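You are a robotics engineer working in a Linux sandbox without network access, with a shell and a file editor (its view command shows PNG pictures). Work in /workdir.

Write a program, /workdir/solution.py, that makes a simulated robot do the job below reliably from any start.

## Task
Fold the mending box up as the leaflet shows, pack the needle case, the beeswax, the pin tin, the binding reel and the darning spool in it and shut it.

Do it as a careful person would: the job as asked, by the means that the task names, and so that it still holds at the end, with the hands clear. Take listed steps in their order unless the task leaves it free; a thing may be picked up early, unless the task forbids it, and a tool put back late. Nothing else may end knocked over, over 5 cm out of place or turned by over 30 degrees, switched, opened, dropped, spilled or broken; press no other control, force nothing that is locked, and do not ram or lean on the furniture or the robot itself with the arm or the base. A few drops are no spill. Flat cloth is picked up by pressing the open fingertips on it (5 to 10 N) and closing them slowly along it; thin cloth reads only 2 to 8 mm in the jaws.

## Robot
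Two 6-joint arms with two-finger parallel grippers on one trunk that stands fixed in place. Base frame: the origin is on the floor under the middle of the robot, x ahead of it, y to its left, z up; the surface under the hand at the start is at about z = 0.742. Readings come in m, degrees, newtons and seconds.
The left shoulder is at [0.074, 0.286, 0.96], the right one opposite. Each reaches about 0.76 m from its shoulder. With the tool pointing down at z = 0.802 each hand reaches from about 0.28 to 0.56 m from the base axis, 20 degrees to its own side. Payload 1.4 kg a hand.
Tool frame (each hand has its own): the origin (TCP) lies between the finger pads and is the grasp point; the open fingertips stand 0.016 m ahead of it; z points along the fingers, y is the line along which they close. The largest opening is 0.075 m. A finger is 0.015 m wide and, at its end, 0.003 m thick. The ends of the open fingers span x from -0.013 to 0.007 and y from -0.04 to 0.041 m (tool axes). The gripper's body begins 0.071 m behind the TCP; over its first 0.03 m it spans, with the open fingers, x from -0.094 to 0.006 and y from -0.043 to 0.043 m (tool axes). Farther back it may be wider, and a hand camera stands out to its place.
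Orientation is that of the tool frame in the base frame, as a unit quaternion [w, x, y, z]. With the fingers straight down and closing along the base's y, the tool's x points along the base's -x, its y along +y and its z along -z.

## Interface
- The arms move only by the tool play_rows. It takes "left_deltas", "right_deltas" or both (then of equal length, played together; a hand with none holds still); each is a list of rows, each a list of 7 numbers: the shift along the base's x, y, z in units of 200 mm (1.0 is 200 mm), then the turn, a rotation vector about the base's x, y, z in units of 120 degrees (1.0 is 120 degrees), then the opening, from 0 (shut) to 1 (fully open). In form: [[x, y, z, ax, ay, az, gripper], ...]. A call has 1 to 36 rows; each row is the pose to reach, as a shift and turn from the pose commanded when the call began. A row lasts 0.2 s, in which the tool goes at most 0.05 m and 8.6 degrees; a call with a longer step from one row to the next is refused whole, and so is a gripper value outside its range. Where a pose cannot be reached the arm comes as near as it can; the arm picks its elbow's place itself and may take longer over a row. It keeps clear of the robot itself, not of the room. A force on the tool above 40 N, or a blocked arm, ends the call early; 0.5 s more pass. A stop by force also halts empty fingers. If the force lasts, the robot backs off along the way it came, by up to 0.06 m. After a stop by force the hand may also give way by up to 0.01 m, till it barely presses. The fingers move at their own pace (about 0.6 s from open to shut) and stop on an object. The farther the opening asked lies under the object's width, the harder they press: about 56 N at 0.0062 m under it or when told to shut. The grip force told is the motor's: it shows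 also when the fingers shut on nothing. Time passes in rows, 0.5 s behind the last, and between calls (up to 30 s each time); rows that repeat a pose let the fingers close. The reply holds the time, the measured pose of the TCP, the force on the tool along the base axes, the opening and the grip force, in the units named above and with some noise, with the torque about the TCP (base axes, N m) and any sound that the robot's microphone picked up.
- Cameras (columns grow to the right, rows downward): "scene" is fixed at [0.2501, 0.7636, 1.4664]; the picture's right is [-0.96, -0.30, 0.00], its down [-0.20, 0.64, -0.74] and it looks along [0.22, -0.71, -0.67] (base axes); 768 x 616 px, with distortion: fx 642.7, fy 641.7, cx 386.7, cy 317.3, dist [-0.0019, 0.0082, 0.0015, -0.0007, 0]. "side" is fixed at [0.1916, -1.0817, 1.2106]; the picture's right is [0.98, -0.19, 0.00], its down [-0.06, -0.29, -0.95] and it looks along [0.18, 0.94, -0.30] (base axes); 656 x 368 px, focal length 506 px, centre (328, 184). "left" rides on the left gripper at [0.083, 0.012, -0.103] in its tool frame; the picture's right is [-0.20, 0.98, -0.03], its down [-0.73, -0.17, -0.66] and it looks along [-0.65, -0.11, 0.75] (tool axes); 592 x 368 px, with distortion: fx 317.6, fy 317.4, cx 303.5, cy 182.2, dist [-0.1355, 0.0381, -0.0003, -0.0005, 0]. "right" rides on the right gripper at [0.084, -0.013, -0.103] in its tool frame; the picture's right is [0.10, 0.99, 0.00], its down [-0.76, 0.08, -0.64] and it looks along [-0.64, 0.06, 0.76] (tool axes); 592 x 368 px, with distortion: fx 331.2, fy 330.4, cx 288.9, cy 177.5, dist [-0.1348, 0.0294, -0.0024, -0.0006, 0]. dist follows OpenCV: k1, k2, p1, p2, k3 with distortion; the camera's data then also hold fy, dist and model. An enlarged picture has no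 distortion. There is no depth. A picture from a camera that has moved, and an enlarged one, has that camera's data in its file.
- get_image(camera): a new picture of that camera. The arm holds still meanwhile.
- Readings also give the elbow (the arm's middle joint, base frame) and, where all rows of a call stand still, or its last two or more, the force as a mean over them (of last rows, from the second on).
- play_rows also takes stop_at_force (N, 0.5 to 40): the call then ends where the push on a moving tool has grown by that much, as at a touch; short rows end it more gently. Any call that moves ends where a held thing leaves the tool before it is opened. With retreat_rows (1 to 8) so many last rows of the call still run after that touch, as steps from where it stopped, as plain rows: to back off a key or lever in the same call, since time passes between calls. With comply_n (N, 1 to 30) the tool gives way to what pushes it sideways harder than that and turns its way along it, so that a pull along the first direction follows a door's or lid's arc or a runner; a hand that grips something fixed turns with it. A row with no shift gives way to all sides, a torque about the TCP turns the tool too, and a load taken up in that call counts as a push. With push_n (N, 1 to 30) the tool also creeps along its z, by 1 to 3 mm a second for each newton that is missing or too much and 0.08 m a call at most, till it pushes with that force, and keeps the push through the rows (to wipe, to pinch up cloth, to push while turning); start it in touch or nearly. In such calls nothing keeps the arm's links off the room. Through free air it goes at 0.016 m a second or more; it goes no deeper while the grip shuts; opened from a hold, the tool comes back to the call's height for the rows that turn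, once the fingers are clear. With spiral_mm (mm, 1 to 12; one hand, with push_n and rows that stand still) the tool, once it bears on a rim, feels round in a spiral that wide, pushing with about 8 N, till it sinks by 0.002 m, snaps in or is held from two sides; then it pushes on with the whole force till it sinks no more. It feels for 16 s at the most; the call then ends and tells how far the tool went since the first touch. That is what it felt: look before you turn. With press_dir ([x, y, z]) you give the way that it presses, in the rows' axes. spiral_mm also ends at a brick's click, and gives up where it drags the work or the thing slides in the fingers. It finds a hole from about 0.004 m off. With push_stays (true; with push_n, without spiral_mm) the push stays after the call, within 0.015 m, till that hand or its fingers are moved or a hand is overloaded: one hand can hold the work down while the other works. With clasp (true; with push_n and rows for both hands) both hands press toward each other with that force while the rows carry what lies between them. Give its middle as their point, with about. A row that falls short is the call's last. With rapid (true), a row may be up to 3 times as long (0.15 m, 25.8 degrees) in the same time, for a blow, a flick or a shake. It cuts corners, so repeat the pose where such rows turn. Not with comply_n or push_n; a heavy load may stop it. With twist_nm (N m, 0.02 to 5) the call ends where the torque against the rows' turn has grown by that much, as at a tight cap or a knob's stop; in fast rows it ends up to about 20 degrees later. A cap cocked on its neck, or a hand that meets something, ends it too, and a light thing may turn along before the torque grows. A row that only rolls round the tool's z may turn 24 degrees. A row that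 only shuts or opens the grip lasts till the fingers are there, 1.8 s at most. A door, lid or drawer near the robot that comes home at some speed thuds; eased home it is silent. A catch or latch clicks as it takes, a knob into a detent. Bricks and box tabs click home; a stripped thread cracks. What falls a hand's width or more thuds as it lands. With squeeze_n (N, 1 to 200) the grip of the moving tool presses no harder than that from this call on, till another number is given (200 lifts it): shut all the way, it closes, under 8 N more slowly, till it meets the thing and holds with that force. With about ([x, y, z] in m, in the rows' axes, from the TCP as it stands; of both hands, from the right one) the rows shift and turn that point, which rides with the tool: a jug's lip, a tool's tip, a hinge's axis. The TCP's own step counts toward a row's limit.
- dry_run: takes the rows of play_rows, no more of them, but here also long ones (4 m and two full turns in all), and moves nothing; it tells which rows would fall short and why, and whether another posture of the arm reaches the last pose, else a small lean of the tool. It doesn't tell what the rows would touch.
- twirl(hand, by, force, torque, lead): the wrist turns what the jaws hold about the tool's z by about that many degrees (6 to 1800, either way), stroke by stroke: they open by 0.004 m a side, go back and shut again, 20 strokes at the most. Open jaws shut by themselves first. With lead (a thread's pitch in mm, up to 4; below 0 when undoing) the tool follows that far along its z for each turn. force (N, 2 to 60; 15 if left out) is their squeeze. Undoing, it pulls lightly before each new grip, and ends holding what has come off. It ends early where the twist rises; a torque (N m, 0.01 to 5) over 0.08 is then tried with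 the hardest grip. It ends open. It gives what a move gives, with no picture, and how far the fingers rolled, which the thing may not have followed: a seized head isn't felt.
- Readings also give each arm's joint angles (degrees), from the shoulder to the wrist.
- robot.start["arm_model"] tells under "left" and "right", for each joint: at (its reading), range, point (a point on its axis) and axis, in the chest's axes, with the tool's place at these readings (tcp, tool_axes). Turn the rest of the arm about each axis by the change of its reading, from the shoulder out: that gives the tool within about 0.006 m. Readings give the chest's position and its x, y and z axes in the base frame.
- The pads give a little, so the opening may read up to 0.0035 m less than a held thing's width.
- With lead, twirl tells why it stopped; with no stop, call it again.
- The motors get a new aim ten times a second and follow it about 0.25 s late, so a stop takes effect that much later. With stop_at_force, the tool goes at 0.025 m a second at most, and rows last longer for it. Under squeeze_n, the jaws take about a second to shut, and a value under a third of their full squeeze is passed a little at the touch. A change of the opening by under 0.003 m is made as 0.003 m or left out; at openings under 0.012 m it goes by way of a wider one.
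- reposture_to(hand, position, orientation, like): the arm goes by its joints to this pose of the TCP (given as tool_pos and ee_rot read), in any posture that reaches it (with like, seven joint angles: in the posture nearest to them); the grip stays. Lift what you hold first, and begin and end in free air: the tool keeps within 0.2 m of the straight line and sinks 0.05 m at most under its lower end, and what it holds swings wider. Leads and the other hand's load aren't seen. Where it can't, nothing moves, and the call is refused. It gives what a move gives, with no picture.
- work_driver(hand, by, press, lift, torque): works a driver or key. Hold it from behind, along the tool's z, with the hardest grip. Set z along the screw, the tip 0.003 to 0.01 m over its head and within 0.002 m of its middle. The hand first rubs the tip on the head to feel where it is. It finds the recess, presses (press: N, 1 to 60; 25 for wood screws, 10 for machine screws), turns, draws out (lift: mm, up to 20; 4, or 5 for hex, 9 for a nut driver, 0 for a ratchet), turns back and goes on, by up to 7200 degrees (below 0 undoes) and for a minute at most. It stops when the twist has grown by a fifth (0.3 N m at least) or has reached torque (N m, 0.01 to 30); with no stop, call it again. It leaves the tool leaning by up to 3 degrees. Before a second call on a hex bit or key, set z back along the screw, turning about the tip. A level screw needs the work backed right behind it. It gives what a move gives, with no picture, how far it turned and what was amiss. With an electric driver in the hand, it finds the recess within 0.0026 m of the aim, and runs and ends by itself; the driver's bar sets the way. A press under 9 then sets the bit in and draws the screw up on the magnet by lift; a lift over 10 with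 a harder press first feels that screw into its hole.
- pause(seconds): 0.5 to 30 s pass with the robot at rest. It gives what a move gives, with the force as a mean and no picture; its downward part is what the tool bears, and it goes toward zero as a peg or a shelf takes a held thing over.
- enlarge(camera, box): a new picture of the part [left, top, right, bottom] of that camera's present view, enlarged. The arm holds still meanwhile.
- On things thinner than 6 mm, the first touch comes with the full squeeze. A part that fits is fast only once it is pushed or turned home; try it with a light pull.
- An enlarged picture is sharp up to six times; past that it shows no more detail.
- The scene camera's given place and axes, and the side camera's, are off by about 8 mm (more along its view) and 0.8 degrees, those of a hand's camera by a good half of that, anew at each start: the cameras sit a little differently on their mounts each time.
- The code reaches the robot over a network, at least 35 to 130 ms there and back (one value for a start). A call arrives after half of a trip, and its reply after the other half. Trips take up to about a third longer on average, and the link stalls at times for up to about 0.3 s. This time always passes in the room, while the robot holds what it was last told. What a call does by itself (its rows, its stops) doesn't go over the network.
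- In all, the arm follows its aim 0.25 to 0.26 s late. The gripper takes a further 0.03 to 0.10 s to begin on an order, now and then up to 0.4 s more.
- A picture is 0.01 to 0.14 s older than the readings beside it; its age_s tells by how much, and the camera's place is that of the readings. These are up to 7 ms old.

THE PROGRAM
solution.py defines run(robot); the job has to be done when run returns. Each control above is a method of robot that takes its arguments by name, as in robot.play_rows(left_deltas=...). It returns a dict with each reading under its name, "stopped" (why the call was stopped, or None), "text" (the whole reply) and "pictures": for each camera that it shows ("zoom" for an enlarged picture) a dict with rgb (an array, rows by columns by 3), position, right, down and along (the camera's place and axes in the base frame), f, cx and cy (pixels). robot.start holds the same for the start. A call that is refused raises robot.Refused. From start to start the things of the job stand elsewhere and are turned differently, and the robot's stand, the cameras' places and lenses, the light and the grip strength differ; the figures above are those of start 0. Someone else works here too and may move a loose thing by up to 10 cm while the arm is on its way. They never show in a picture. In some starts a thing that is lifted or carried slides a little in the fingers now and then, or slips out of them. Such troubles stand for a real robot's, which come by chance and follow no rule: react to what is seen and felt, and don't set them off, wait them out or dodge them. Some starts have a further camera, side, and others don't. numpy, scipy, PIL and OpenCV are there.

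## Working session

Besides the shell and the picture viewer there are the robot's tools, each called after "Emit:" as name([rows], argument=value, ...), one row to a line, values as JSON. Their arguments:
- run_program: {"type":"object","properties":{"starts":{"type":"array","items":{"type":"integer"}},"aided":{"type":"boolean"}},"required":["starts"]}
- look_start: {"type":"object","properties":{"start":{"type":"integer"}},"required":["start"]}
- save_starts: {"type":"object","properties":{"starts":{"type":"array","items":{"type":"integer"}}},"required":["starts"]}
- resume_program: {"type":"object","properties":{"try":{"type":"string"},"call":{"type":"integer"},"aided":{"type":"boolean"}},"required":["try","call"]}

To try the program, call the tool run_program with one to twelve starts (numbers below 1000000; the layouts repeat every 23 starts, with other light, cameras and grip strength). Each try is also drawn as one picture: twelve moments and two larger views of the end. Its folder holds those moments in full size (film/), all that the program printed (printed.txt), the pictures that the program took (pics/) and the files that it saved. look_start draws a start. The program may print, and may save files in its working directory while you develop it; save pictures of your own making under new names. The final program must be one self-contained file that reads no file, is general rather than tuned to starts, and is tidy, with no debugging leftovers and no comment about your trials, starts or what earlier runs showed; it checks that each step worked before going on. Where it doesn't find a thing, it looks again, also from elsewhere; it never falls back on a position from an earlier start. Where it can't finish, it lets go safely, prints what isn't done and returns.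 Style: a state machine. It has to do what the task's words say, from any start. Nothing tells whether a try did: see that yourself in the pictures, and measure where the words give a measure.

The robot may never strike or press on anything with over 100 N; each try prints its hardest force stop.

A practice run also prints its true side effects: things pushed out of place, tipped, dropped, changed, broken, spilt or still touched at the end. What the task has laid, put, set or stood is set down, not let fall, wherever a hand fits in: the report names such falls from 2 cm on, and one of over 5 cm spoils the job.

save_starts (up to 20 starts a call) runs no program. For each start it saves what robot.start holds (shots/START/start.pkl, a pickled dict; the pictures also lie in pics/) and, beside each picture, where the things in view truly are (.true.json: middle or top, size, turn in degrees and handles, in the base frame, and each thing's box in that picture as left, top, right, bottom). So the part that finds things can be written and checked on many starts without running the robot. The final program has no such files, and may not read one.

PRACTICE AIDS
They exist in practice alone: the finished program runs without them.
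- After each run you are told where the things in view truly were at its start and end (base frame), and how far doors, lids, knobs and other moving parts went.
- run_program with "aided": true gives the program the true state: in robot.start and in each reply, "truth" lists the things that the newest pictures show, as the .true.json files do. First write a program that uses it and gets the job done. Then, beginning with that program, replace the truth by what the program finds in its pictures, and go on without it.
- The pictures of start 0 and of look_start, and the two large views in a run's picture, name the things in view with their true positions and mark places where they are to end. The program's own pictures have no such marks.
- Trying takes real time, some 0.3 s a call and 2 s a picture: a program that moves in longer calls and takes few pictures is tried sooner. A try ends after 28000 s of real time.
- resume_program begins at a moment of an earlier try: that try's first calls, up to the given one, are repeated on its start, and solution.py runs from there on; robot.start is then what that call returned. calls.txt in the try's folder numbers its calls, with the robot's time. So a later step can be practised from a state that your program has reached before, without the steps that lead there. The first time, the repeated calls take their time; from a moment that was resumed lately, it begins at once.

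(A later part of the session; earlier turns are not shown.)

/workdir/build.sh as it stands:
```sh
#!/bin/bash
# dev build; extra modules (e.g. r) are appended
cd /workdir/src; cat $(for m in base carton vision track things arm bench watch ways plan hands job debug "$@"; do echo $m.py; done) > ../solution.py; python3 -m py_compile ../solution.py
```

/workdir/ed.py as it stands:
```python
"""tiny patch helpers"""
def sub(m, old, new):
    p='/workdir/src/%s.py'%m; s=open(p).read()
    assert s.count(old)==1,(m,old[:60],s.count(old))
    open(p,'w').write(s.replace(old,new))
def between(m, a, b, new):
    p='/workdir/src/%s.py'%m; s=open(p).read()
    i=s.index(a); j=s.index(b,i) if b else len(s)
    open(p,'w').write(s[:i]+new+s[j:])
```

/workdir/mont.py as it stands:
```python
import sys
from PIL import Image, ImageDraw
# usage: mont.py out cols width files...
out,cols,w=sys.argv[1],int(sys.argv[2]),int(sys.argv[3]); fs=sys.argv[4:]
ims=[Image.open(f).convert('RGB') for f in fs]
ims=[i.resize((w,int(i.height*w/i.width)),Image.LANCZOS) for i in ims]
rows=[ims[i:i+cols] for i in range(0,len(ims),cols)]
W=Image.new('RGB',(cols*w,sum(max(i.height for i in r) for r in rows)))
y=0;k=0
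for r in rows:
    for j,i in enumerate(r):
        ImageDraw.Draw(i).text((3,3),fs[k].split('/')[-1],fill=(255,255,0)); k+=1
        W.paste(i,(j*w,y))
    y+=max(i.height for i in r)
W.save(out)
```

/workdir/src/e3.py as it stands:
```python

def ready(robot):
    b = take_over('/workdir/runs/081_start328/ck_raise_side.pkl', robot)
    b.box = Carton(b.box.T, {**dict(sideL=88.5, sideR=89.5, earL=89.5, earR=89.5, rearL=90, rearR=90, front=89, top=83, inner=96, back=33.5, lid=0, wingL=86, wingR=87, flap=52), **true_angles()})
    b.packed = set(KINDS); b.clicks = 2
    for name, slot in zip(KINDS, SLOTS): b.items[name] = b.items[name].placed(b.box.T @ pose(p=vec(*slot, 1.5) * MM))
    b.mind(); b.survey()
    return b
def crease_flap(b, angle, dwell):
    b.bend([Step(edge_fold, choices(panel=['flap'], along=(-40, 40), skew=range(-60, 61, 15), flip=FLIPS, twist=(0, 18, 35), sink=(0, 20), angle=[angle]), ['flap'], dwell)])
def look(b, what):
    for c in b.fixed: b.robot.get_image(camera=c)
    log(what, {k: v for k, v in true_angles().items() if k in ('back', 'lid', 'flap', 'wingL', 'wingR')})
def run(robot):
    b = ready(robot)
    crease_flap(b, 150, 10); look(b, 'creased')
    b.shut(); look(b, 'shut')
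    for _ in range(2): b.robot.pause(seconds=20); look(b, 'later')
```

```bash
cd /workdir && cp -r src src_083 && cp solution_076.py solution.py && cat src/hands.py
```

```text
# ---------------------------------------------------------------------------------------------
# Carrying out the steps
# ---------------------------------------------------------------------------------------------

# worked: the creases that it bends. dwell: seconds to hold the bend. pin: the other hand's force, and where it may press.
Step = namedtuple('Step', 'script options worked dwell pin', defaults=((), 0, None))
FLIPS = (1, -1)
WIDTHS = dict(grip=(1, 13), press=(1, 28), nip=(24, 43))
FLOOR = list(itertools.product((-60, 0, 60), (-45, 0, 45)))
SLOTS = [(0, 2), (-46, -27), (46, -27), (-46, 31), (46, 31)]
SPARE_SLOTS = [(0, -27), (0, 31), (-46, 2), (46, 2)]


def carry_step(panels, route, angles=(0,), **more):
    return Step(carrying, choices(panel=panels, along=(-40, 0, 40), angle=angles, skew=(-45, -20, 0, 20, 45),
                                  flip=FLIPS, route=[route]), **more)


class Hands(Planner):
    def __init__(self, robot):
        super().__init__(robot)
        self.worked = ()

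    def way(self, plan):
        return plan.step.script(self.box, **plan.option)[0]

    def arrange(self, team_at):
        """The plans that `team_at` gives, after sliding the carton to where it gives good ones if need be."""
        for moves in range(7):
            team = team_at(np.eye(4), -1, 9)
            if worth(team) > (0.3 if moves == 0 else 0.15 - 0.15 * moves):
                return team
            plan = self.slide_plan(team_at, True) or not self.box.locked and self.slide_plan(team_at, False)
            if not plan:
                break
            self.perform(plan)
        if plan:
            raise Stuck('the box does not get to where the hands can work on it')
        if not team:
            raise Cramped('there is no room for the hands')
        return team

    def slide_plan(self, team_at, turning):
        """A plan for sliding the carton as far toward a better place as one hold allows, or None. It takes a grip to turn it."""
        def steps(route):
            if turning:
                return (carry_step(walls, route, [0] + [angle for angle in (50, 66) if any(box[wall] < angle for wall in walls)]),
                        Step(towing, choices(ear=ears, tilt=(0, -20, 20), flip=FLIPS, route=[route])))
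            return Step(dragging, choices(spot=FLOOR[::2], tilt=(10, 35), bearing=range(0, 360, 90),
                                          roll=range(0, 360, 90), route=[route])),

        box = self.box
        walls = [side for side in SIDES if box[side] > 25] + ['front'] * box.locked
        ears = [ear for ear in EARS if 18 < box[ear] < 50 and box[PANELS[ear]['parent']] < 6]
        route = self.better_place(team_at, turning) if walls or ears or not turning else []
        for least, length in itertools.product((0.3, -0.3), range(len(route), 0, -1)):
            for step in steps(route[:length]):
                plan = self.plan(Repertoire(box, step), least=least)
                if plan:
                    return plan

    def work(self, steps):
        """Do whichever of these steps comes easiest."""
        def team_at(*terms):
            if self.box not in stocks:
                stocks[self.box] = [Repertoire(self.box, step) for step in steps]
            return best_team([self.plan(stock, *terms)] for stock in stocks[self.box])

        stocks = {}
        plan, = self.arrange(team_at)
        self.perform(plan)
        return plan

    def approach(self, plan):
        """Bring the hand to its first station, and give its way for the carton as it is seen from there."""
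        log('==', plan.step.script.__name__, plan.arm.side, *['%s=%s' % kv for kv in plan.option.items() if kv[0] not in ('route', 'item', 'others')], plan.merit)  #D
        first = self.way(plan)[0]
        self.travel(plan.arm, plan.arm.reach(first.T), first.gap)
        self.glance(plan.arm)
        return self.way(plan)

    def go(self, arm, way, *phases, speed=0.06, **options):
        self.follow({arm: [(s.T, s.gap, s.push) for s in way if s.phase in phases]}, speed, **options)

    def bear(self, arm, stations, leeway=0.018):
        """Push through the stations, with as much force as it takes to keep up with them."""
        extra = 0
        for s in stations:
            usual, way = np.linalg.norm(s.push), unit(s.push)
            for _ in range(4):
                force = usual + np.clip(extra, -usual, 5)
                self.move(arm, shifted(s.T, GIVE * force * way), gap=s.gap, push=force * way, speed=0.04)
                lag = apply(arm.aim, TIP) - arm.tip
                extra = force - usual + 230 * lag @ way
                if lag @ way < 3 * MM or force == usual + 5:
                    break
            trace(self, arm, s)  #D
            if lag @ way > leeway or lag @ way > 3 * MM and np.linalg.norm(lag) > 0.018:
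                raise Jammed('the card is jammed')

    def roll(self, arm, stations):
        """Roll the inner wall over. A front wall that is pressed inward swings the ears into its way; so halfway the hand draws back."""
        curls, outward = np.array([s.box['top'] + s.box['inner'] for s in stations]), self.box.along(0, -1)
        half = np.searchsorted(curls, 75)
        self.bear(arm, stations[:half])
        usual = max((arm.tip - apply(arm.aim, TIP)) @ outward + 5 * MM, 0) if half else 0
        for draw in usual + vec(0, 1, 4) * MM:
            rest = [s._replace(T=shifted(s.T, outward * shift))
                    for s, shift in zip(stations, np.interp(curls, (117, 140), (draw, 0)))][max(half - 1, 0):]
            self.move(arm, rest[0].T, gap=rest[0].gap, push=rest[0].push / 2, speed=0.05)
            with suppress(Jammed):
                return self.bear(arm, rest, 0.012)
        raise Stuck('the inner wall does not get past the ears')

    def lock(self, arm, stations):
        """Work the pinched double wall shut over the floor, then drag it down until its tabs click. The other hand holds against it."""
        def strain(s):
            counter = pinning - 0.3 * s.push * (1, 1, 0)
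            self.follow({arm: [(shifted(s.T, GIVE * s.push), s.gap, s.push)], other: [(other.aim, 0.0, counter)]})
            self.take(self.robot.pause(seconds=0.8))

        other = self.other(arm)
        pinning = other.push
        for down in (2, -10, 12, -10, 12, 0):
            strain(stations[0]._replace(gap=0.0, push=self.box.along(0, -15, -down)))
            if arm.width < 0.011:
                break
        if not 0.006 < arm.width < 0.011:
            raise Stuck('the double wall does not close')
        for s in stations:
            if self.clicks < 2:
                strain(s)
                trace(self, arm, s)  #D
        strain(stations[0]._replace(push=np.zeros(3)))

    def perform(self, plan):
        """Carry out a plan for one hand, and see what has come of it."""
        arm, other, step = plan.arm, self.other(plan.arm), plan.step
        if not step.pin:
            self.park(other, clear_of=[plan.swept])
        else:
            self.park(arm, clear_of=[other.balls(other.reach(plan.pin), 0.0)])
            self.travel(other, other.reach(shifted(plan.pin, 0.04 * UP)), 0.0)
            self.move(other, shifted(plan.pin, 0.004 * UP), speed=0.05)
            self.move(other, push=-step.pin[0] * UP)
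        way, self.worked = self.approach(plan), step.worked
        try:
            for phase in dict.fromkeys(s.phase for s in way[1:]):
                part = [s for s in way if s.phase == phase]
                if phase in ('bend', 'raise') and part[0].push.any():
                    self.bear(arm, part)
                elif phase == 'roll':
                    self.roll(arm, part)
                elif phase == 'nip':
                    self.move(arm, gap=0.0, squeeze_n=6)
                    self.take(self.robot.pause(seconds=1))
                elif phase == 'tow':
                    self.move(arm, *[s.T for s in part], speed=0.06)
                elif phase == 'lock':
                    self.lock(arm, part)
                else:
                    self.go(arm, way, phase, speed=0.03 if phase in ('meet', 'grip', 'press') else 0.06,
                            squeeze_n=6 if step.script is towing and phase != 'leave' else 200)
                    if phase in ('grip', 'bend', 'lift', 'press'): trace(self, arm, part[-1])  #D
                if phase == 'near':
                    self.settle(arm)
                if phase == 'drag':
                    unloaded = arm.bias
                    self.settle(arm, within=3 * MM, free={arm: np.eye(3)[:2]})
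                    arm.bias = unloaded
                if phase in WIDTHS and not WIDTHS[phase][0] < arm.width / MM < WIDTHS[phase][1]:
                    raise Stuck('the fingers missed the card')
                if phase in ('bend', 'carry') and step.dwell:
                    self.take(self.robot.pause(seconds=step.dwell))
        finally:
            reached = min(reversed(part), key=lambda s: np.dot(apart(s.T, arm.T), (1, 0.1))).box
            self.adopt(reached if step.script in (carrying, towing, dragging) else reached.placed(self.box.T))
        if step.pin:
            self.park(arm)
            self.move(other)
            self.move(other, shifted(other.aim, 0.04 * UP))
        self.survey(*step.worked)

    def let_go(self):
        """Put back whatever is held, and take both hands away from the work; one that pins the carton goes last."""
        if self.source and self.source[0].width > 0.012:
            arm, way = self.source
            self.travel(arm, arm.reach(way[0].T))
            self.move(arm, way[2].T)
        self.source = None
        for arm in sorted(self.arms, key=lambda arm: (arm.width < MM, -arm.push[2])):
            if self.clearances(arm, arm.q[None], arm.width).min() < 0.03:
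                play = 0.04 if 'inner' in self.worked else 0.016  # A wall that is half rolled follows the opening fingers.
                gap = min(arm.width + play, OPEN) if arm.width > MM else 0.0
                with suppress(Stuck):
                    self.play({arm: [(arm.q, gap, np.zeros(3))]}, 0.05, squeeze_n=200)
                ways = [np.clip(arm.reach(shifted(backed(arm.T, back), (ahead, 0, up))), arm.low, arm.high)
                        for back, ahead, up in ((0.055, 0, 0), (0.035, 0, 0.025), (0, 0, 0.055), (0, 0.03, 0.055))]
                room = [np.minimum(self.clearances(arm, np.linspace(arm.q, q, 8), gap), 0.01).sum() for q in ways]
                self.play({arm: [(ways[np.argmax(room)], gap, np.zeros(3))]}, 0.07)
            self.park(arm)

    def transfer(self, name, looks=3):
        """Take an item from wherever it is and set it down in the carton. Where the hand finds it elsewhere, it plans again."""
        def pairs(box):
            grips = [range(0, 360, 15)] if item.round else [(0, 180), (90, 270)]
            for tilt, yaws in itertools.product((0, 15, -15, 30, -30, 42, -42), grips):
                pick = Repertoire(box, Step(picking, choices(item=[item], yaw=yaws, tilt=[tilt], play=(18, 10), others=[others()])))
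                picks = list(filter(None, (self.plan(pick, arms=[arm]) for arm in self.arms)))
                options = choices(item=[item], yaw=yaws[:1], tilt=[tilt], slot=slots, turn=range(0, 360, 30), others=[others()])
                yield from itertools.product(picks, [Repertoire(self.box, Step(stowing, options))] if picks else [])

        def team_at(M, least, enough):
            """For a new place the picks are planned as if the carton were gone, and it has to keep clear of them."""
            stays = np.allclose(M, np.eye(4))
            if (self.box, stays) not in stocks:
                stocks[self.box, stays] = list(pairs(self.box if stays else self.box.placed(shifted(self.box.T, (9, 0, 0)))))
            return best_team([pick, self.plan(stock, M, least, enough, [pick.arm])] for pick, stock in stocks[self.box, stays]
                             if pick.merit > least and (stays or panel_gaps(M @ self.box.stack, pick.swept).min() > 0.025))

        def others():
            return [other for other in self.items.values() if other.name != name]

        item, stocks, slots = self.items[name], {}, SLOTS + SPARE_SLOTS * (self.setbacks > 1)
        self.mind(but=name)
        pick, stow = self.arrange(team_at)
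        arm, way = pick.arm, self.way(pick)
        log('== pack', name, arm.side, *['%s=%s' % kv for p in (pick, stow) for kv in p.option.items() if kv[0] not in ('item', 'others')], pick.merit, stow.merit)  #D
        self.park(self.other(arm), clear_of=[pick.swept, stow.swept])
        self.travel(arm, arm.reach(way[0].T), way[0].gap)
        shot = self.hand_shot(arm)
        unseen = self.spot_items([name], [shot]) and self.spot_items([name], self.views_of(item.T[None, :3, 3], 0.11))
        self.mind(but=name)
        seen = self.items[name]
        turn = wrap(2 * (heading(seen.T) - heading(item.T))) / 2
        elsewhere = apart(seen.T, item.T)[0] > 0.012 or abs(turn) > 15 * DEG and not item.round
        if elsewhere and looks > 1:
            return self.transfer(name, looks - 1)
        if elsewhere or unseen and shot.covers(item.balls[:, :3], shot.T).mean() > 0.9:
            raise Stuck('the %s has been moved' % name)
        seen = seen.placed(pose(rot(UP * turn * (not item.round)) @ item.T[:3, :3], (*seen.T[:2, 3], item.T[2, 3])))
        way = picking(self.box, **{**pick.option, 'item': seen})[0]
        self.go(arm, way, 'near')
        self.settle(arm)
        self.go(arm, way, 'meet', speed=0.04)
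        self.settle(arm, within=1.5 * MM)
        self.move(arm, gap=0.0, squeeze_n=14)
        self.take(self.robot.pause(seconds=1))
        log('  grip', arm.width / MM, seen.size / MM)  #D
        if arm.width < 0.012:
            raise Stuck('the fingers missed the %s' % name)
        self.source = arm, way
        self.go(arm, way, 'lift')
        self.travel(arm, arm.reach(self.way(stow)[0].T), margin=0.02)
        self.glance()
        over, near, down, _ = self.way(stow)
        self.move(arm, over.T, near.T, speed=0.06)
        self.settle(arm)
        self.move(arm, shifted(down.T, -3 * MM * UP), speed=0.03)
        if arm.width < 0.012:
            raise Stuck('the %s has slipped out' % name)
        self.source = None
        self.move(arm, gap=arm.width + 9 * MM, speed=0.01)
        self.items[name] = item.placed(self.box.T @ pose(rot(UP * stow.option['turn'] * DEG), vec(*stow.option['slot'], 1.5) * MM))
        self.move(arm, over.T, speed=0.06, squeeze_n=200)
        self.mind()

    def lower_lid(self, push, hold):
        """One hand steadies the tray while the other brings the lid over until its wings are between the walls."""
        self.park(push.arm, clear_of=[hold.swept])
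        steady = self.approach(hold)
        self.go(hold.arm, steady, 'near')
        self.settle(hold.arm)
        self.go(hold.arm, steady, 'meet', 'hold', speed=0.03)
        way = self.approach(push)
        self.go(push.arm, way, 'near')
        self.settle(push.arm)
        self.bear(push.arm, [s for s in way if s.phase == 'raise'])
        try:
            self.bear(push.arm, [s for s in way if s.phase == 'lower'], 6 * MM)
            self.box = self.box.bent(back=90, lid=58)
        except Stuck:  # A wing that lands on a wall stops the lid, which is then eased open again.
            self.go(push.arm, way[::-1], 'raise', 'near')
            self.box = self.box.bent(back=48, lid=max(self.box['lid'], 16))
            raise
        finally:
            self.go(hold.arm, steady, 'leave', speed=0.03)

    def tuck_flap(self, push, tuck):
        """The second hand takes over the lid, and tucks the flap in while the first stands behind the carton."""
        one, two = push.arm, tuck.arm
        result = find_carton(self.box, self.views_of(self.box.outline(), 0.02) + [self.hand_shot(two)], 0.016, 6, ['lid'])
        check_box(self, result, [], self.box, 'lowered', [])  #D
        if share(result.found)[0] > 50 and share(result.found)[1] > 0.5:
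            self.adopt(self.box.placed(result.box.T))
        two.bias = np.zeros(3)
        way, behind = self.approach(tuck), self.way(push)
        self.go(two, way, 'near')
        self.settle(two)
        self.go(two, way, 'hold', speed=0.03)
        self.go(one, behind, 'round')
        self.settle(one)
        brace, = (s.T for s in behind if s.phase == 'brace')
        self.move(one, brace, speed=0.03)
        back, unloaded = self.box.along(0, 1), (one.bias, two.bias)
        for s in way:
            if s.phase == 'free':
                one.bias, two.bias = unloaded
            if s.phase in ('tuck', 'free', 'shut', 'press'):
                counter = -back * max(s.push @ back, 0)
                self.follow({two: [(shifted(s.T, GIVE * s.push), s.gap, s.push)],
                             one: [(shifted(brace, GIVE * counter), 0.0, counter)]}, 0.03)
                if s.phase == 'tuck':
                    self.settle(one, two, within=1.5 * MM, free={one: [back], two: [back, UP]})
                trace(self, two, s)  #D
                if s.phase == 'shut' and (apply(two.aim, TIP) - two.tip) @ UP > 6 * MM:
                    raise Stuck('the lid has got away')
        self.take(self.robot.pause(seconds=8))
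        self.go(one, behind, 'leave')
        self.go(two, way, 'ease', 'leave')
        self.box = self.box.bent(back=88, lid=93, flap=86)
```

```bash
cd /workdir && cat src/job.py && sed -n '/^def lid_push/,$p' src/ways.py
```

```text
# ---------------------------------------------------------------------------------------------
# The job, as a state machine. After every action the next state is read from what was seen.
# ---------------------------------------------------------------------------------------------

POSTURES = [dict(tilt=tilt, bearing=bearing, roll=roll, follow=follow) for tilt, step in ((0, 360), (20, 60), (40, 45))
            for bearing in range(0, 360, step) for roll in range(0, 360, 45) for follow in (0, 0.7)]
State = namedtuple('State', 'task due action tries')


class Job(Hands):
    def __init__(self, robot):
        super().__init__(robot)
        self.ready, self.upset = False, False
        self.squared, self.packed, self.bends, self.tries = set(), set(), {}, Counter()

    def states(self):
        """The states in the leaflet's order: the task, whether it is still due, its action, and how often that may run."""
        def open_tray(due):
            return lambda: not self.box.locked and due()

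        return [State('clear the hands', lambda: self.upset, self.recover, 30),
                State('find the box', lambda: not self.ready, self.prepare, 3),
                State('raise the side walls', open_tray(self.low_sides), self.raise_side, 16),
                State('fold in the ears', self.open_ears, self.fold_ear, 14),
                State('raise the front wall', open_tray(lambda: self.under(14, ['front'])), lambda: self.rock('front', [65], 0), 5),
                State('square the side walls', open_tray(lambda: set(SIDES) - self.squared), self.square_side, 14),
                State('lock the front wall', lambda: not self.box.locked, self.roll_front, 6),
                State('press the tabs home', lambda: self.clicks < 2 and self.tries['press the tabs home'] < 4, self.seat_tabs, 4),
                State('raise the back wall', lambda: self.under(22, ['back']), self.raise_back, 5),
                State('fold the wings and the flap', lambda: self.open_wings() or self.box['flap'] < 42, self.fold_edge, 18),
                State('pack the items', lambda: len(self.packed) < len(KINDS), self.pack, 20),
                State('spread the side walls', lambda: self.tries['spread the side walls'] < 4 and self.tight_sides(), self.spread_side, 4),
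                State('shut the lid', lambda: not self.box.shut, self.shut, 6)]

    def run(self):
        """Go from state to state till nothing is due, or a state has had its tries or runs into the same trouble again and again."""
        troubles = Counter()
        while state := next((state for state in self.states() if state.due()), None):
            if self.tries[state.task] == state.tries or max(troubles.values(), default=0) > 6:
                break
            if self.ready and not self.tries[state.task]: save(self, state.task.split()[0] + '_' + state.task.split()[2])  #D
            self.tries[state.task] += 1
            try:
                state.action()
                self.setbacks *= state.action == self.recover
            except Exception as trouble:
                log('STUCK', state.task, trouble if isinstance(trouble, Stuck) else __import__('traceback').format_exc()); save(self, 'stuck%d' % SPY.n)  #D
                troubles[state.task, str(trouble)] += 1
                self.upset, self.setbacks = True, self.setbacks + 1
        with suppress(Stuck, self.robot.Refused):
            self.let_go()
        final(self)  #D
        if state:
            print('Not done: %s.' % ', '.join(state.task for state in self.states()[1:] if state.due()))
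            print(*('Trouble in trying to %s: %s.' % pair for pair in troubles), sep='\n')
        else:
            print('The box is folded, packed and shut.')

    def under(self, angle, creases):
        return [name for name in creases if self.box[name] < angle]

    def low_sides(self):
        """The side walls that are yet to be raised; one that has just sprung back a little too far gets one more go."""
        return [side for side in SIDES if len(self.under(50, ears_of(side))) == 2
                and self.box[side] < (83 if side in self.worked and self.tries[side] < 3 else 70)]

    def open_ears(self):
        """The ears that are neither folded in nor held by the wall behind them."""
        return [ear for ear in self.under(80, EARS)
                if self.under(40, ['front' if ear.startswith('ear') else 'back']) and ear in self.box.loose]

    def open_wings(self):
        """The wings that are not yet square to the lid; after many goes a little less has to do."""
        return self.under(82 if self.tries['fold the wings and the flap'] < 11 else 72, WINGS)

    def tight_sides(self):
        """The side walls that lean in so far that a wing might land on them."""
        return [side for side, wing in zip(SIDES, WINGS)
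                if self.box[side] > np.interp(self.box[wing], (84, 90), (89.6, 91)) and not self.box.shut]

    def overbend(self, crease, usual, wanted):
        """How far to bend a crease: farther than last time, if it then sprang back a little too far."""
        short, most = wanted - self.box[crease], usual + max(20 - 7 * self.setbacks, 0)
        return np.clip(self.bends.get(crease, 0) + min(short, 10), usual, most) if short < 22 else usual

    def bend(self, steps):
        before, plan = self.box, self.work(steps)
        crease = plan.step.worked[0]
        self.bends[crease] = plan.option.get('angle', 0)
        self.tries[crease] += 1
        if self.box[crease] < min(before[crease] + 5, 60):
            raise Stuck('the crease %s has not bent' % crease)

    def recover(self):
        self.let_go()
        if self.ready:
            self.survey(*self.worked)
        self.upset = False

    def prepare(self):
        self.find_blank()
        self.map_ground([self.fixed_shot(min(self.fixed))])
        shots = [shot for arm in self.arms for shot in self.calibrate(arm)]
        for y in (0.35, 0.1, -0.1):
            shots += self.view_from(vec(0.42, y, self.table), 0.42)
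        self.park(*self.arms)
        self.refind_blank()
        self.map_ground(shots + [self.fixed_shot(min(self.fixed))])
        self.seek_items(KINDS)
        self.ground.mark_board(self.items.values())
        show_ground(self, shots)  #D
        self.ready = True

    def raise_side(self):
        """A flat side wall gives no hold; so one of its ears is lifted first, and the wall swung up by that in two goes."""
        steps = []
        for side in self.low_sides():
            ears = ears_of(side)
            if self.box[side] < 25 and len(self.under(18, ears)) == 2:
                near = [(x, y) for x, y in FLOOR if x * hand_of(side) >= 0 or self.setbacks > 2]  # The blank pivots on a far pin.
                steps += [Step(ear_lift, choices(ear=[ear], flip=FLIPS, misses=[self.tries[ear]]), [ear], pin=(20, near)) for ear in ears]
            else:
                ear = max(ears, key=self.box.angles.get)
                angle, backward, dwell = (85, 0, 0) if self.box[side] < 25 else (152, 12, 10)
                options = choices(ear=[ear], twist=(0, 12, 24, 36), skew=range(-50, 71, 15), flip=FLIPS, angle=[angle], backward=[backward])
                steps.append(Step(side_fold, options, [side, ear], dwell))
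        self.bend(steps)

    def fold_ear(self):
        self.bend([Step(ear_fold, [dict(posture, ear=ear, angle=self.overbend(ear, 153, 89)) for posture in POSTURES],
                        [ear], 8, (12, FLOOR))
                   for ear in self.open_ears()])
        self.squared.clear()

    def rock(self, crease, angles, dwell):
        options = choices(crease=[crease], side=SIDES, along=(40, 28), skew=(0, 10, 20, 30, 38, 42, 46), flip=FLIPS, angle=angles)
        self.bend([Step(rocking, options, [crease], dwell)])

    def raise_back(self):
        self.rock('back', (90, 84, 78), 10)

    def square_side(self):
        steps = [carry_step([side], [], [95], worked=[side], dwell=5) for side in SIDES if side not in self.squared]
        self.squared.update(self.work(steps).step.worked)

    def roll_front(self):
        """The narrow top cannot be told from the inner wall by sight, but it is always the first to bend."""
        curl = self.box['top'] + self.box['inner']
        top = min(0.9 * curl, 56)
        self.box = self.box.bent(top=top, inner=curl - top)
        self.squared, self.clicks = set(), 0
        options = choices(x=(-30, 0, 30), skew=(-40, -20, 0, 20, 40), flip=FLIPS, tilt=(20, 30, 40))
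        try:
            self.work([Step(rolling, options, ['front', 'inner'], pin=(25, list(itertools.product((-50, -25, 0, 25, 50), (10, 35)))))])
        except Cramped:
            self.raise_back()  # With its lid off the table the carton needs less room.
        except Stuck:
            self.box = self.box.bent(top=min(self.box['top'], 45))
            raise

    def seat_tabs(self):
        x, force = [(0, 22), (50, 26), (-50, 26), (0, 30)][self.tries['press the tabs home'] - 1]
        self.work([Step(seating, choices(x=[x], force=[force], skew=(-20, 0, 20), roll=range(0, 360, 30)), ['front'])])

    def fold_edge(self):
        """Wings take two goes, as the wrist cannot turn far enough for one. If a wall has pushed one out again, the first may do."""
        def step(panel, angle, dwell):
            sinks = [22 * (panel == 'flap')] if self.packed else (0, 20, 40) if panel == 'flap' else (0, 25)
            return Step(edge_fold, choices(panel=[panel], along=(-40, 40), skew=range(-60, 61, 15), flip=FLIPS, twist=(0, 18, 35),
                                           sink=sinks, angle=[angle]), [panel], dwell)

        steps = [step('flap', self.overbend('flap', 108, 52), 0)] if self.box['flap'] < 42 else []
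        for wing in self.open_wings():
            first = self.box[wing] < 30 or self.packed and self.bends.get(wing) == 150
            steps.append(step(wing, 100, 0) if first else step(wing, 150, 10 if self.tries[wing] < 2 else 25))
        self.bend(steps)

    def pack(self):
        """Pack the item that is hardest to reach; after the last one, see that all lie where the lid can shut over them."""
        self.worked, left = (), [name for name in KINDS if name not in self.packed]
        found = set(left) - set(self.seek_items(left)) or set(left) & set(self.items)  # The lid may hide one that was seen before.
        if not found:
            raise Stuck('the %s is nowhere to be seen' % left[0])
        found = sorted(found, key=lambda name: -min(np.linalg.norm(self.items[name].T[:3, 3] - arm.base) for arm in self.arms))
        name = found[self.setbacks // 3 % len(found)]  # Where one item keeps giving trouble, a neighbour may be in the way.
        try:
            self.transfer(name)
        except Cramped:
            if not stowed(self.box, self.items[name]):
                raise
        self.packed.add(name)
        if len(self.packed) == len(KINDS):
            unseen = self.spot_items(KINDS, self.view_from(self.box.at(0, 0), 0.26))
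            if unseen:
                self.seek_items(unseen)
            self.packed = {name for name, item in self.items.items() if stowed(self.box, item)}
            self.survey()

    def spread_side(self):
        self.work([carry_step(self.tight_sides(), [])])

    def shut(self):
        def team_at(*terms):
            if self.box not in stocks:
                stocks[self.box] = [Repertoire(self.box, step) for step in steps]
            return self.duet(stocks[self.box][0], stocks[self.box][1:], *terms)

        stocks, skews = {}, range(-45, 46, 15)
        steps = [Step(lid_push, choices(x=(-30, 0, 30), tilt=(30, 40, 52), bearing=range(120, 241, 20), roll=(-30, 0, 30, 150, 180, 210))),
                 Step(steadying, choices(depth=(8, 10, 13), skew=skews, flip=FLIPS)),
                 Step(tucking, choices(x=(-25, 0, 25), skew=skews, flip=FLIPS))]
        push, hold, tuck = self.arrange(team_at)
        self.worked = ('back', 'lid', 'flap')
        self.lower_lid(push, hold)
        self.tuck_flap(push, tuck)
        self.survey(*self.worked)


def run(robot):
    robot = spy(robot)  #D
    Job(robot).run()
def lid_push(box, x, tilt, bearing, roll):
    """Shut fingertips bring the lid up and over, and then stand behind the back wall.

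    A lid that has been creased before is pushed by its foot, or its wings would wedge on the back ears.
    """
    R = leaning(box, tilt, bearing, roll)

    def at(phase, back, lid, depth):
        state, by_foot = box.bent(back=back, lid=max(lid, box['lid'])), box['lid'] > 35 and depth < 88
        T = bearing_on(R, 0, (1, -1), state, 'lid', (x, 263.2), (132 if by_foot else depth) * MM)
        square = state.along(0, 0, 1, 'lid')
        push = 2.5 * (square + state.along(0, 0, 1, 'back')) if by_foot else square * 220 / (143 - depth)
        return Station(phase, T, 0.0, state, ['lid', 'flap'] + ['back'] * bool(by_foot), push)

    first = at('near', box['back'], box['lid'], 20)._replace(push=np.zeros(3))
    clear = shifted(first.T, box.along(0, 0.018))
    way = [first._replace(phase='over', T=shifted(clear, box.along(0, 0.025, 0.03))), first._replace(T=clear)]
    way += [at('raise', *stage, 20) for stage in ((48, 8), (60, 15), (72, 20), (80, 28)) if stage[0] > box['back']]
    way += [at('lower', *stage) for stage in ((85, 32, 55), (90, 34, 85), (90, 42, 88), (90, 50, 90), (90, 58, 90))]
    state = box.bent(back=90, lid=62)
    T = shifted(bearing_on(R, 0, (1, -1), state, 'back', (x, 119.7), 0.01), box.along(0, -0.002))
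    behind, touch = shifted(T, box.along(0, 0.015)), ['lid', 'back', 'rearL', 'rearR']
    way += [Station('round', P, 0.0, state, touch)
            for P in (shifted(way[-1].T, box.along(0, 0.012, 0.012)), shifted(behind, 0.035 * UP), behind)]
    state = state.bent(lid=90, flap=90)
    return way + [Station('brace', T, 0.0, state, touch, box.along(0, -1)), Station('leave', behind, 0.0, state, touch),
                  Station('leave', backed(behind, 0.05), 0.0, state)], abs(x) / 150 + abs(bearing - 180) / 300


def tucking(box, x, skew, flip):
    """One fingertip holds the lid down, the other bends the flap in and leads it behind the front wall."""
    def at(phase, lid, flap, upper, lower, force):
        state = box.bent(back=90, lid=lid, flap=flap)
        T, gap = spanning(box, state.at(x, 119.7 + upper, -1.5, 'lid'), state.at(x, 119.7 + lower[0], lower[1], 'lid'), skew, flip)
        return Station(phase, T, gap, state, ['lid', 'flap', 'top', 'inner', 'front', 'earL', 'earR'], state.along(0, *force, 'lid'))

    def bending(phase, lid, flap, clear=0):
        lower = 143.5 + (24 * math.cos(flap * DEG) + 1.5) / math.sin(flap * DEG) + clear
        return at(phase, lid, flap, min(lower - 36, 131), (lower, 24), (-max(0, flap - box['flap']) ** 0.5 / 2, 1.3))

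    first = bending('hold', 62, box['flap'], 4)
    above = first._replace(box=first.box.bent(lid=58), push=np.zeros(3))
    way = [above._replace(phase='over', T=shifted(first.T, 0.055 * UP)),
           above._replace(phase='near', T=shifted(first.T, 0.028 * UP)), first]
    way += [bending('tuck', *stage) for stage in ((63, 70), (65, 91), (68, 106), (72, 116), (78.5, 110)) if stage[1] > box['flap']]
    way += [at('free', lid, 97, 100, lower, (0, 2)) for lid, *lower in ((80, 145, 17), (82, 152, 8), (82, 152, -4))]
    way += [at('shut', 90, 90, 100, (151, -4), (0, 4)), at('press', 90, 90, 100, (151, -4), (0, 12))]
    eased = way[-1]._replace(phase='ease', push=np.zeros(3))
    return way + [eased, eased._replace(phase='leave', T=shifted(eased.T, 0.05 * UP))], abs(x) / 150 + abs(skew) / 150


def round_item(box, item, yaw, tilt, gap):
    """Stations that come down to an item from above the walls."""
    R = item.T[:3, :3] @ aimed(-UP, level_axes(yaw * DEG)[0]) @ rot(vec(0, tilt * DEG, 0))
    T = tip_at(R, item.T[:3, 3] + UP * item.size[2] / 2 + 2 * MM * R[:, 0])
    T = backed(T, (blade(T, 0)[:, 2].min() - item.T[2, 3] - 4.5 * MM) / R[2, 2])
    return [Station('over', shifted(T, UP * (box.T[2, 3] + 0.064 - item.T[2, 3])), gap, box),
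            Station('near', shifted(T, UP * item.size[2]), gap, box), Station('meet', T, gap, box, ['floor'])]


def crowding(balls, others):
    """A cost that grows from 0 to 1 as the room between the balls and the other items shrinks from 10 mm to 1 mm."""
    return max([(0.01 - ball_gap(balls, other.balls)) / 0.009 for other in others] + [0])


def finger_balls(station):
    P = blade(station.T, station.gap)[::5]
    return np.c_[P, 0 * P[:, 0]]


def picking(box, item, yaw, tilt, play, others):
    way = round_item(box, item, yaw, tilt, item.size[int(yaw % 180 == 0)] + play * MM)
    cost = (18 - play) / 30 + abs(tilt) / 300 + 0.15 * (yaw % 180 != 0 and not item.round)
    return way + [way[0]._replace(phase='lift', gap=0.0)], cost + crowding(finger_balls(way[-1]), others) / 2


def stowed(box, item):
    """Whether an item stands on the carton's floor, out of the way of the wings and the flap."""
    return (np.abs(apply(inv(box.T), item.balls[:, :3])[:, :2] - (0, 4 * MM)) < (0.08, 0.064)).all()


def stowing(box, item, yaw, tilt, slot, turn, others):
    item = item.placed(box.T @ pose(rot(UP * turn * DEG), vec(*slot, 1.5) * MM))
    way = round_item(box, item, yaw, tilt, item.size[int(yaw % 180 == 0)] + 8 * MM)
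    cost = abs(tilt) / 300 + 0.1 * (turn % 180 != 0 and not item.round)
    return way + [way[0]._replace(phase='leave')], cost + crowding(np.vstack([item.balls, finger_balls(way[-1])]), others)


def resting(angle):
    """The angle that a crease springs back to after it was bent this far."""
    return np.interp(angle, (15, 47, 87, 108, 137, 170), (0, 19, 43, 55, 76, 111))
```

```bash
cd /workdir
sed -i 's/crease_flap(b, 150, 10)/crease_flap(b, 126, 0)/' src/e3.py && ./build.sh e e3 && cat tuck.sh && cat src/debug.py | head -95
```

```text
#!/bin/bash
for d in runs/$1_start*; do [ -f $d/log.txt ] || continue; python3 - $d <<'EOF'
import sys,re
L=open(sys.argv[1]+'/log.txt').read().splitlines()
idx=[i for i,l in enumerate(L) if '== tucking' in l]
for i in idx:
    out=[]
    for l in L[i+1:i+22]:
        m=re.search(r'\. (tuck|free|shut|press) err \[(.*?)\] F \S+ w \S+(.*)',l)
        if m:
            d=dict(re.findall(r'(\w+)=(-?\d+)/',m[3]))
            out.append(m[1][0]+':%s,%s,%s'%(d.get('back','-'),d.get('lid','-'),d.get('flap','-')))
        if 'REPLY' in l: out.append('!')
        if '==' in l: break
    print(sys.argv[1][5:],' '.join(L[i].split()[4:8]),' '.join(out))
EOF
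done

import pickle, time as _time
np.set_printoptions(linewidth=200, suppress=True, precision=2)
class Spy:
    """dev wrapper: counts calls, keeps truth"""
    def __init__(s, robot):
        s.r = robot; s.start = robot.start; s.Refused = robot.Refused; s.n = 0; s.truth = {}; s.last = None; s.clock = 0
    def __getattr__(s, name):
        def f(**kw):
            s.n += 1
            r = getattr(s.r, name)(**kw); s.last = r; s.clock = r.get('clock', s.clock)
            if name in ('play_rows', 'pause'): s.truth = {}
            elif 'truth' in r: s.truth.update({t['name'].replace('mending box ', ''): t for t in r['truth']})
            odd = [l for l in r['text'].splitlines() if not l.startswith(('left_', 'right_', 'clock', 'chest', 'taken', 'stops so far')) and 'joints allow' not in l and 'times; it' not in l]
            if odd: log('  REPLY', odd)
            return r
        return f
SPY = None
def log(*a):
    with open('log.txt', 'a') as f: print('[%d %.0fs]' % (SPY.n, SPY.clock) if SPY else '', *[round(float(x), 2) if isinstance(x, (float, np.floating)) else x for x in a], file=f)
def spy(robot):
    global SPY
    SPY = Spy(robot); return SPY
TRUE = {'left side': 'sideL', 'right side': 'sideR', 'left front ear': 'earL', 'right front ear': 'earR', 'left back ear': 'rearL', 'right back ear': 'rearR', 'front wall': 'front', 'wall top': 'top', 'inner wall': 'inner', 'back wall': 'back', 'lid': 'lid', 'left lid wing': 'wingL', 'right lid wing': 'wingR', 'lid flap': 'flap'}
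def true_angles(): return {TRUE[k]: t['now'] for k, t in SPY.truth.items() if k in TRUE}
def tell(*a):
    b = SPY.truth.get('mending box', {})
    log(*a, '| TRUE', b.get('centre'), b.get('yaw'), b.get('tilt'), ' '.join('%s=%g' % kv for kv in sorted(true_angles().items()) if kv[1]))
def plain(o):
    if isinstance(o, dict): return {k: plain(v) for k, v in o.items()}
    if isinstance(o, (list, tuple)): return (list if isinstance(o, list) else tuple)(plain(v) for v in o)
    if isinstance(o, Arm): return {'__arm': o.side}
    if type(o).__name__ in ('Carton', 'View', 'Shot', 'Item', 'Ground'): return {'__c': type(o).__name__, 'd': plain({k: v for k, v in o.__dict__.items() if k not in ('colour', 'pale', 'dark', 'grain')})}
    return o
def unplain(o, arms):
    if isinstance(o, dict):
        if '__arm' in o: return arms[o['__arm']]
        if '__c' in o:
            c = globals()[o['__c']]; x = c.__new__(c); x.__dict__.update(unplain(o['d'], arms))
            return Item(x.name, x.T, x.scale, getattr(x, 'tipped', 0)) if c is Item else x
        return {k: unplain(v, arms) for k, v in o.items()}
    if isinstance(o, (list, tuple)): return type(o)(unplain(v, arms) for v in o)
    return o
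def save(b, name):
    d = plain({k: v for k, v in b.__dict__.items() if k != 'robot'})
    pickle.dump((d, {a.side: a.__dict__ for a in b.arms}, SPY.n), open('ck_%s.pkl' % name, 'wb')); log('SAVED', name)
def load(path, cls, robot=None):
    d, ad, n = pickle.load(open(path, 'rb')); arms = {}
    for k, v in ad.items(): arms[k] = Arm.__new__(Arm); arms[k].__dict__.update({'push': np.zeros(3), **v})
    b = cls.__new__(cls); b.__dict__.update(unplain(d, arms))
    b.tries = Counter(b.tries); b.slack = False; b.rival = None
    if robot: b.robot = spy(robot); SPY.n = n
    return b
def local(b, P): return apply(inv(b.box.T), P) / MM

MEND = False
def true_pose(t): return pose(rot(UP * t['yaw'] * DEG), t['centre'])
def true_box(b):
    if 'mending box' not in SPY.truth or not hasattr(b, 'off'): return None
    T = b.off @ true_pose(SPY.truth['mending box']); T[2, 3] = b.box.T[2, 3]
    return Carton(T, {**b.box.angles, **true_angles()})
def jpeg(shots):
    out = plain(shots)
    for s in out: s['d']['rgb'] = cv2.imencode('.webp', s['d']['rgb'], [cv2.IMWRITE_WEBP_QUALITY, 101])[1]
    return out
def check_box(b, r, shots, guess, worked, unsure):
    t = true_box(b); e = ''
    if t: e = 'ERR %.1fmm %.1f ' % tuple(np.divide(apart(t.T, r.box.T), (MM, DEG))) + ' '.join('%s%+.0f' % (k, r.box[k] - v) for k, v in true_angles().items() if abs(r.box[k] - v) > 4) + ' tilt' * (SPY.truth['mending box'].get('tilt', 0) > 1)
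    log('  ' + (worked if isinstance(worked, str) else 'survey (%.3f %.3f %.0f) ' % (*r.box.T[:2, 3], heading(r.box.T) / DEG) + ' '.join('%s=%.0f' % (k, r.box[k]) for k in worked)), '%d %.2f' % share(r.found), *unsure, e)
    pickle.dump(dict(plain(dict(true=t, known=list(true_angles()), guess=guess, worked=worked, got=r.box)), shots=jpeg(shots)), open('look_%04d.pkl' % SPY.n, 'wb'))
def mend_box(b):
    t = true_box(b)
    if t and MEND and (apart(t.T, b.box.T)[0] > .006 or any(abs(b.box[k] - v) > 9 for k, v in true_angles().items() if k not in ('top', 'inner'))): log('MENDED'); b.box = t
def check_item(b, name, item, shots):
    t = SPY.truth.get(name)
    if hasattr(b, 'off'):
        e = (item.T[:3, 3] + UP * item.size[2] / 2 - apply(b.off, t['centre'])) / MM if t and item else np.zeros(3)
        if not item or np.abs(e).max() > 5 or item.tipped:
            log('  item', name, item and item.note, e); pickle.dump(dict(plain(dict(true=t, box=b.box, table=b.table)), shots=jpeg(shots)), open('item_%04d.pkl' % SPY.n, 'wb'))
    return item
def show_ground(b, shots):
    s = b.fixed_shot(min(b.fixed)); g = b.ground
    if 'mending box' in SPY.truth: b.off = b.box.T @ inv(true_pose(SPY.truth['mending box']))
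    im = sample(s.rgb, s.project(np.dstack([CELLS, 0 * CELLS[..., 0] + b.table]))) // 2
    im[g.edge < 0, 2] += 100; im[g.board < 0, 1] += 100; im[g.tall < 0, 0] += 120; cv2.imwrite('ground.png', im[::-1, ::-1, ::-1])
    pickle.dump(dict(plain(dict(box=b.box, items=b.items, truth=SPY.truth)), shots=jpeg(shots + [s])), open('ground.pkl', 'wb')); log('items', len(b.items))
def trace(b, arm, s):
    if not hasattr(b, 'off'): return
    b.robot.get_image(camera=min(b.fixed))
    log('    .', s.phase, 'err', (arm.tip - apply(arm.aim, TIP)) @ b.box.T[:3, :3] / MM, 'F %.1f w %.1f' % (np.linalg.norm(arm.push), arm.width / MM), *[('pin', np.round((o.tip - apply(o.aim, TIP)) @ b.box.T[:3, :3] / MM).tolist()) for o in [b.other(arm)] if s.phase == 'lock'],
        ' '.join('%s=%.0f/%.0f' % (k, v, s.box[k]) for k, v in sorted(true_angles().items()) if abs(v - b.box[k]) > 4 or abs(v - s.box[k]) > 4))
def final(b):
    b.robot.get_image(camera='scene'); tell('END')
```

Emit:
resume_program(try="077_start328", call=838, aided=true)

```text
start 328: the program ran to its end; ended at 1712 s after 141 calls; force stops 0; side effects: none; picture: runs/084_start328/film.png
truly, at the start (base frame, m): mending box middle [0.344, 0.243, 0.74], turned -102.0 degrees; needle case middle [0.4, -0.188, 0.756], turned -132.0 degrees; mending box inside top [0.346, 0.243, 0.742], turned -102.0 degrees; beeswax middle [0.408, -0.084, 0.757], turned 165.0 degrees; pin tin middle [0.487, -0.129, 0.758], turned 168.0 degrees; binding reel middle [0.539, -0.154, 0.758], turned -106.0 degrees; darning spool middle [0.471, -0.178, 0.763], turned -79.0 degrees; notions board middle [0.458, -0.152, 0.743], turned -99.0 degrees; mending box right side middle [0.32, 0.133, 0.74], turned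 to 0.0 degrees (shut 90.0, open 0.0); mending box right back ear middle [0.416, 0.112, 0.74], turned to 0.0 degrees (shut 90.0, open 0.0); mending box right front ear middle [0.222, 0.154, 0.74], turned to -0.0 degrees (shut 90.0, open 0.0); mending box back wall middle [0.44, 0.223, 0.74], turned to -0.0 degrees (shut 90.0, open 0.0); mending box front wall middle [0.248, 0.264, 0.74], turned to -0.0 degrees (shut 90.0, open 0.0); mending box wall top middle [0.224, 0.27, 0.74], turned to -0.0 degrees (shut 90.0, open 0.0); mending box right lid wing middle [0.512, 0.101, 0.74], turned to 0.0 degrees (shut 90.0, open 0.0); mending box inner wall middle [0.2, 0.275, 0.74], turned to 0.0 degrees (shut 90.0, open 0.0)
truly, at the end (base frame, m): mending box middle [0.376, 0.152, 0.74], turned 34.0 degrees; needle case middle [0.43, 0.154, 0.75], turned -116.0 degrees; mending box inside top [0.375, 0.153, 0.742], turned 34.0 degrees; beeswax middle [0.397, 0.198, 0.752], turned 63.0 degrees; pin tin middle [0.373, 0.149, 0.752], turned 143.0 degrees; binding reel middle [0.321, 0.148, 0.752], turned -42.0 degrees; darning spool middle [0.355, 0.103, 0.757], turned -74.0 degrees; mending box back wall middle [0.333, 0.215, 0.762], turned to 89.9 degrees (shut 90.0, open 0.0); mending box left back ear middle [0.279, 0.174, 0.762], turned to 90.1 degrees (shut 90.0, open 0.0); mending box right back ear middle [0.39, 0.25, 0.762], turned to 89.5 degrees (shut 90.0, open 0.0)
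truly, parts that move: mending box right side turns from 90 (shut) to 0 (open) degrees: 0 at the start, 0 to 88.7 on the way, 88.7 at the end; mending box right back ear turns from 90 (shut) to 0 (open) degrees: 0 at the start, 0 to 90.3 on the way, 89.5 at the end; mending box right front ear turns from 90 (shut) to 0 (open) degrees: -0 at the start, -0 to 90.9 on the way, 89.5 at the end; mending box back wall turns from 90 (shut) to 0 (open) degrees: -0 at the start, -0 to 90.6 on the way, 89.9 at the end; mending box front wall turns from 90 (shut) to 0 (open) degrees: -0 at the start, -0 to 90.6 on the way, 89.4 at the end; mending box wall top turns from 90 (shut) to 0 (open) degrees: -0 at the start, -0 to 80.5 on the way, 80.5 at the end; mending box right lid wing turns from 90 (shut) to 0 (open) degrees: 0 at the start, 0 to 87 on the way, 86.9 at the end; mending box inner wall turns from 90 (shut) to 0 (open) degrees: 0 at the start, 0 to 98.5 on the way, 98.4 at the end
```

```bash
cd /workdir && cut -c1-220 runs/084_start328/log.txt
```

```text
[81 1523s] now | TRUE [0.367, 0.155, 0.74] 34.0 0 back=34 flap=52.6 lid=-1.5 rearL=90.8 rearR=90.3 wingL=86.4 wingR=87
[84 1524s]   survey (0.389 0.155 36)  705 0.84 ERR 1.0mm 0.6 
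[84 1524s] == edge_fold left panel=flap along=40 skew=0 flip=-1 twist=0 sink=20 angle=126 0.75
[88 1528s]   glance 688 0.83 ERR 1.0mm 0.6 
[94 1535s]     . grip err [0.22 0.03 0.29] F 0.0 w 2.2 
[96 1538s]     . bend err [ 2.8  -2.46  0.7 ] F 0.0 w 2.2 back=14/33 flap=125/126
[100 1544s]    astray left [9.11 0.71] [2.25 4.22 1.86]
[104 1546s]   survey (0.398 0.154 36) flap=16 643 0.80 flap ERR 1.2mm 0.7 flap-47
[106 1552s]   survey (0.397 0.155 36) flap=46 780 0.76 flap ERR 1.7mm 0.6 flap-18 lid+7
[108 1556s]   survey (0.398 0.153 36) flap=62 1062 0.87 ERR 1.6mm 0.7 
[110 1556s] creased {'flap': 63.4, 'wingL': 86.4, 'lid': -1.1, 'wingR': 86.9, 'back': 28.3}
[111 1563s] == steadying right depth=10 skew=-30 flip=1 0.75
[115 1567s]   glance 842 0.89 ERR 1.6mm 0.7 
[121 1575s] == lid_push left x=0 tilt=30 bearing=140 roll=150 0.87
[125 1579s]   glance 504 0.81 ERR 1.4mm 0.8 
[132 1588s]     . raise err [ 0.45 -2.45  6.11] F 1.8 w 0.0 lid=3/8
[134 1590s]     . raise err [0.86 0.43 1.36] F 0.5 w 0.0 lid=5/15
[136 1593s]     . raise err [ 1.8  -0.01  0.27] F 0.6 w 0.0 lid=8/20
[138 1594s]     . raise err [2.39 1.19 0.05] F 0.6 w 0.0 lid=12/28
[140 1596s]     . lower err [ 3.32 -2.7   0.97] F 2.5 w 0.0 lid=25/32
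[142 1598s]     . lower err [ 6.17 -7.76  3.83] F 3.3 w 0.0 back=91/90 lid=37/34
[144 1599s]     . lower err [ 4.49 -4.76  3.17] F 2.6 w 0.0 back=91/90 lid=42/42
[146 1600s]     . lower err [ 4.38 -5.79  3.19] F 2.4 w 0.0 back=91/90 lid=50/50
[148 1601s]     . lower err [ 6.83 -1.16  1.36] F 2.1 w 0.0 back=91/90 lid=56/58
[152 1604s]   lowered 442 0.92 ERR 1.3mm 0.7 
[152 1604s] == tucking right x=0 skew=-45 flip=1 0.33
[156 1609s]   glance 406 0.90 ERR 0.8mm 0.7 
[172 1625s]     . tuck err [-4.35 -0.14 -2.25] F 1.9 w 43.9 flap=69/70 lid=63/63
[176 1628s]     . tuck err [-4.88  0.27  0.48] F 3.0 w 44.2 flap=87/91 lid=64/65
[180 1631s]     . tuck err [-4.82 -1.27 -0.7 ] F 3.5 w 44.2 flap=100/106 lid=68/68
[186 1635s]     . tuck err [-4.81 -1.   -1.55] F 3.9 w 44.2 flap=110/116 lid=73/72
[192 1639s]     . tuck err [-4.77  1.01  0.25] F 3.7 w 44.2 flap=109/110 lid=78/78
[194 1640s]     . free err [-1.24 -0.79 -1.22] F 2.0 w 47.0 flap=96/97 lid=80/80
[196 1641s]     . free err [1.07 1.18 1.19] F 2.0 w 51.1 flap=96/97 lid=80/82
[198 1643s]     . free err [1.19 0.28 1.55] F 2.0 w 51.1 flap=96/97 lid=80/82
[200 1644s]     . shut err [-0.38 -2.53 -2.43] F 4.0 w 51.1 flap=90/90 lid=90/90
[202 1646s]     . press err [-2.26 -2.79 -1.6 ] F 12.0 w 51.1 flap=89/90 lid=91/90
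[209 1667s]   survey (0.398 0.153 35) back=89 lid=94 flap=85 469 0.88 ERR 0.4mm 0.5 
[211 1667s] shut {'back': 89.9}
[214 1691s] later {'back': 89.9}
[217 1712s] later {'back': 89.9}
```

```bash
cd /workdir && python3 mont.py /tmp/m.png 2 600 runs/084_start328/film/11_*.png runs/084_start328/pics/$(ls runs/084_start328/pics | grep scene.png | tail -1) && sed -i 's/crease_flap(b, 126, 0)/crease_flap(b, 137, 0)/' src/e3.py && ./build.sh e e3
```

```text
(no output)
```

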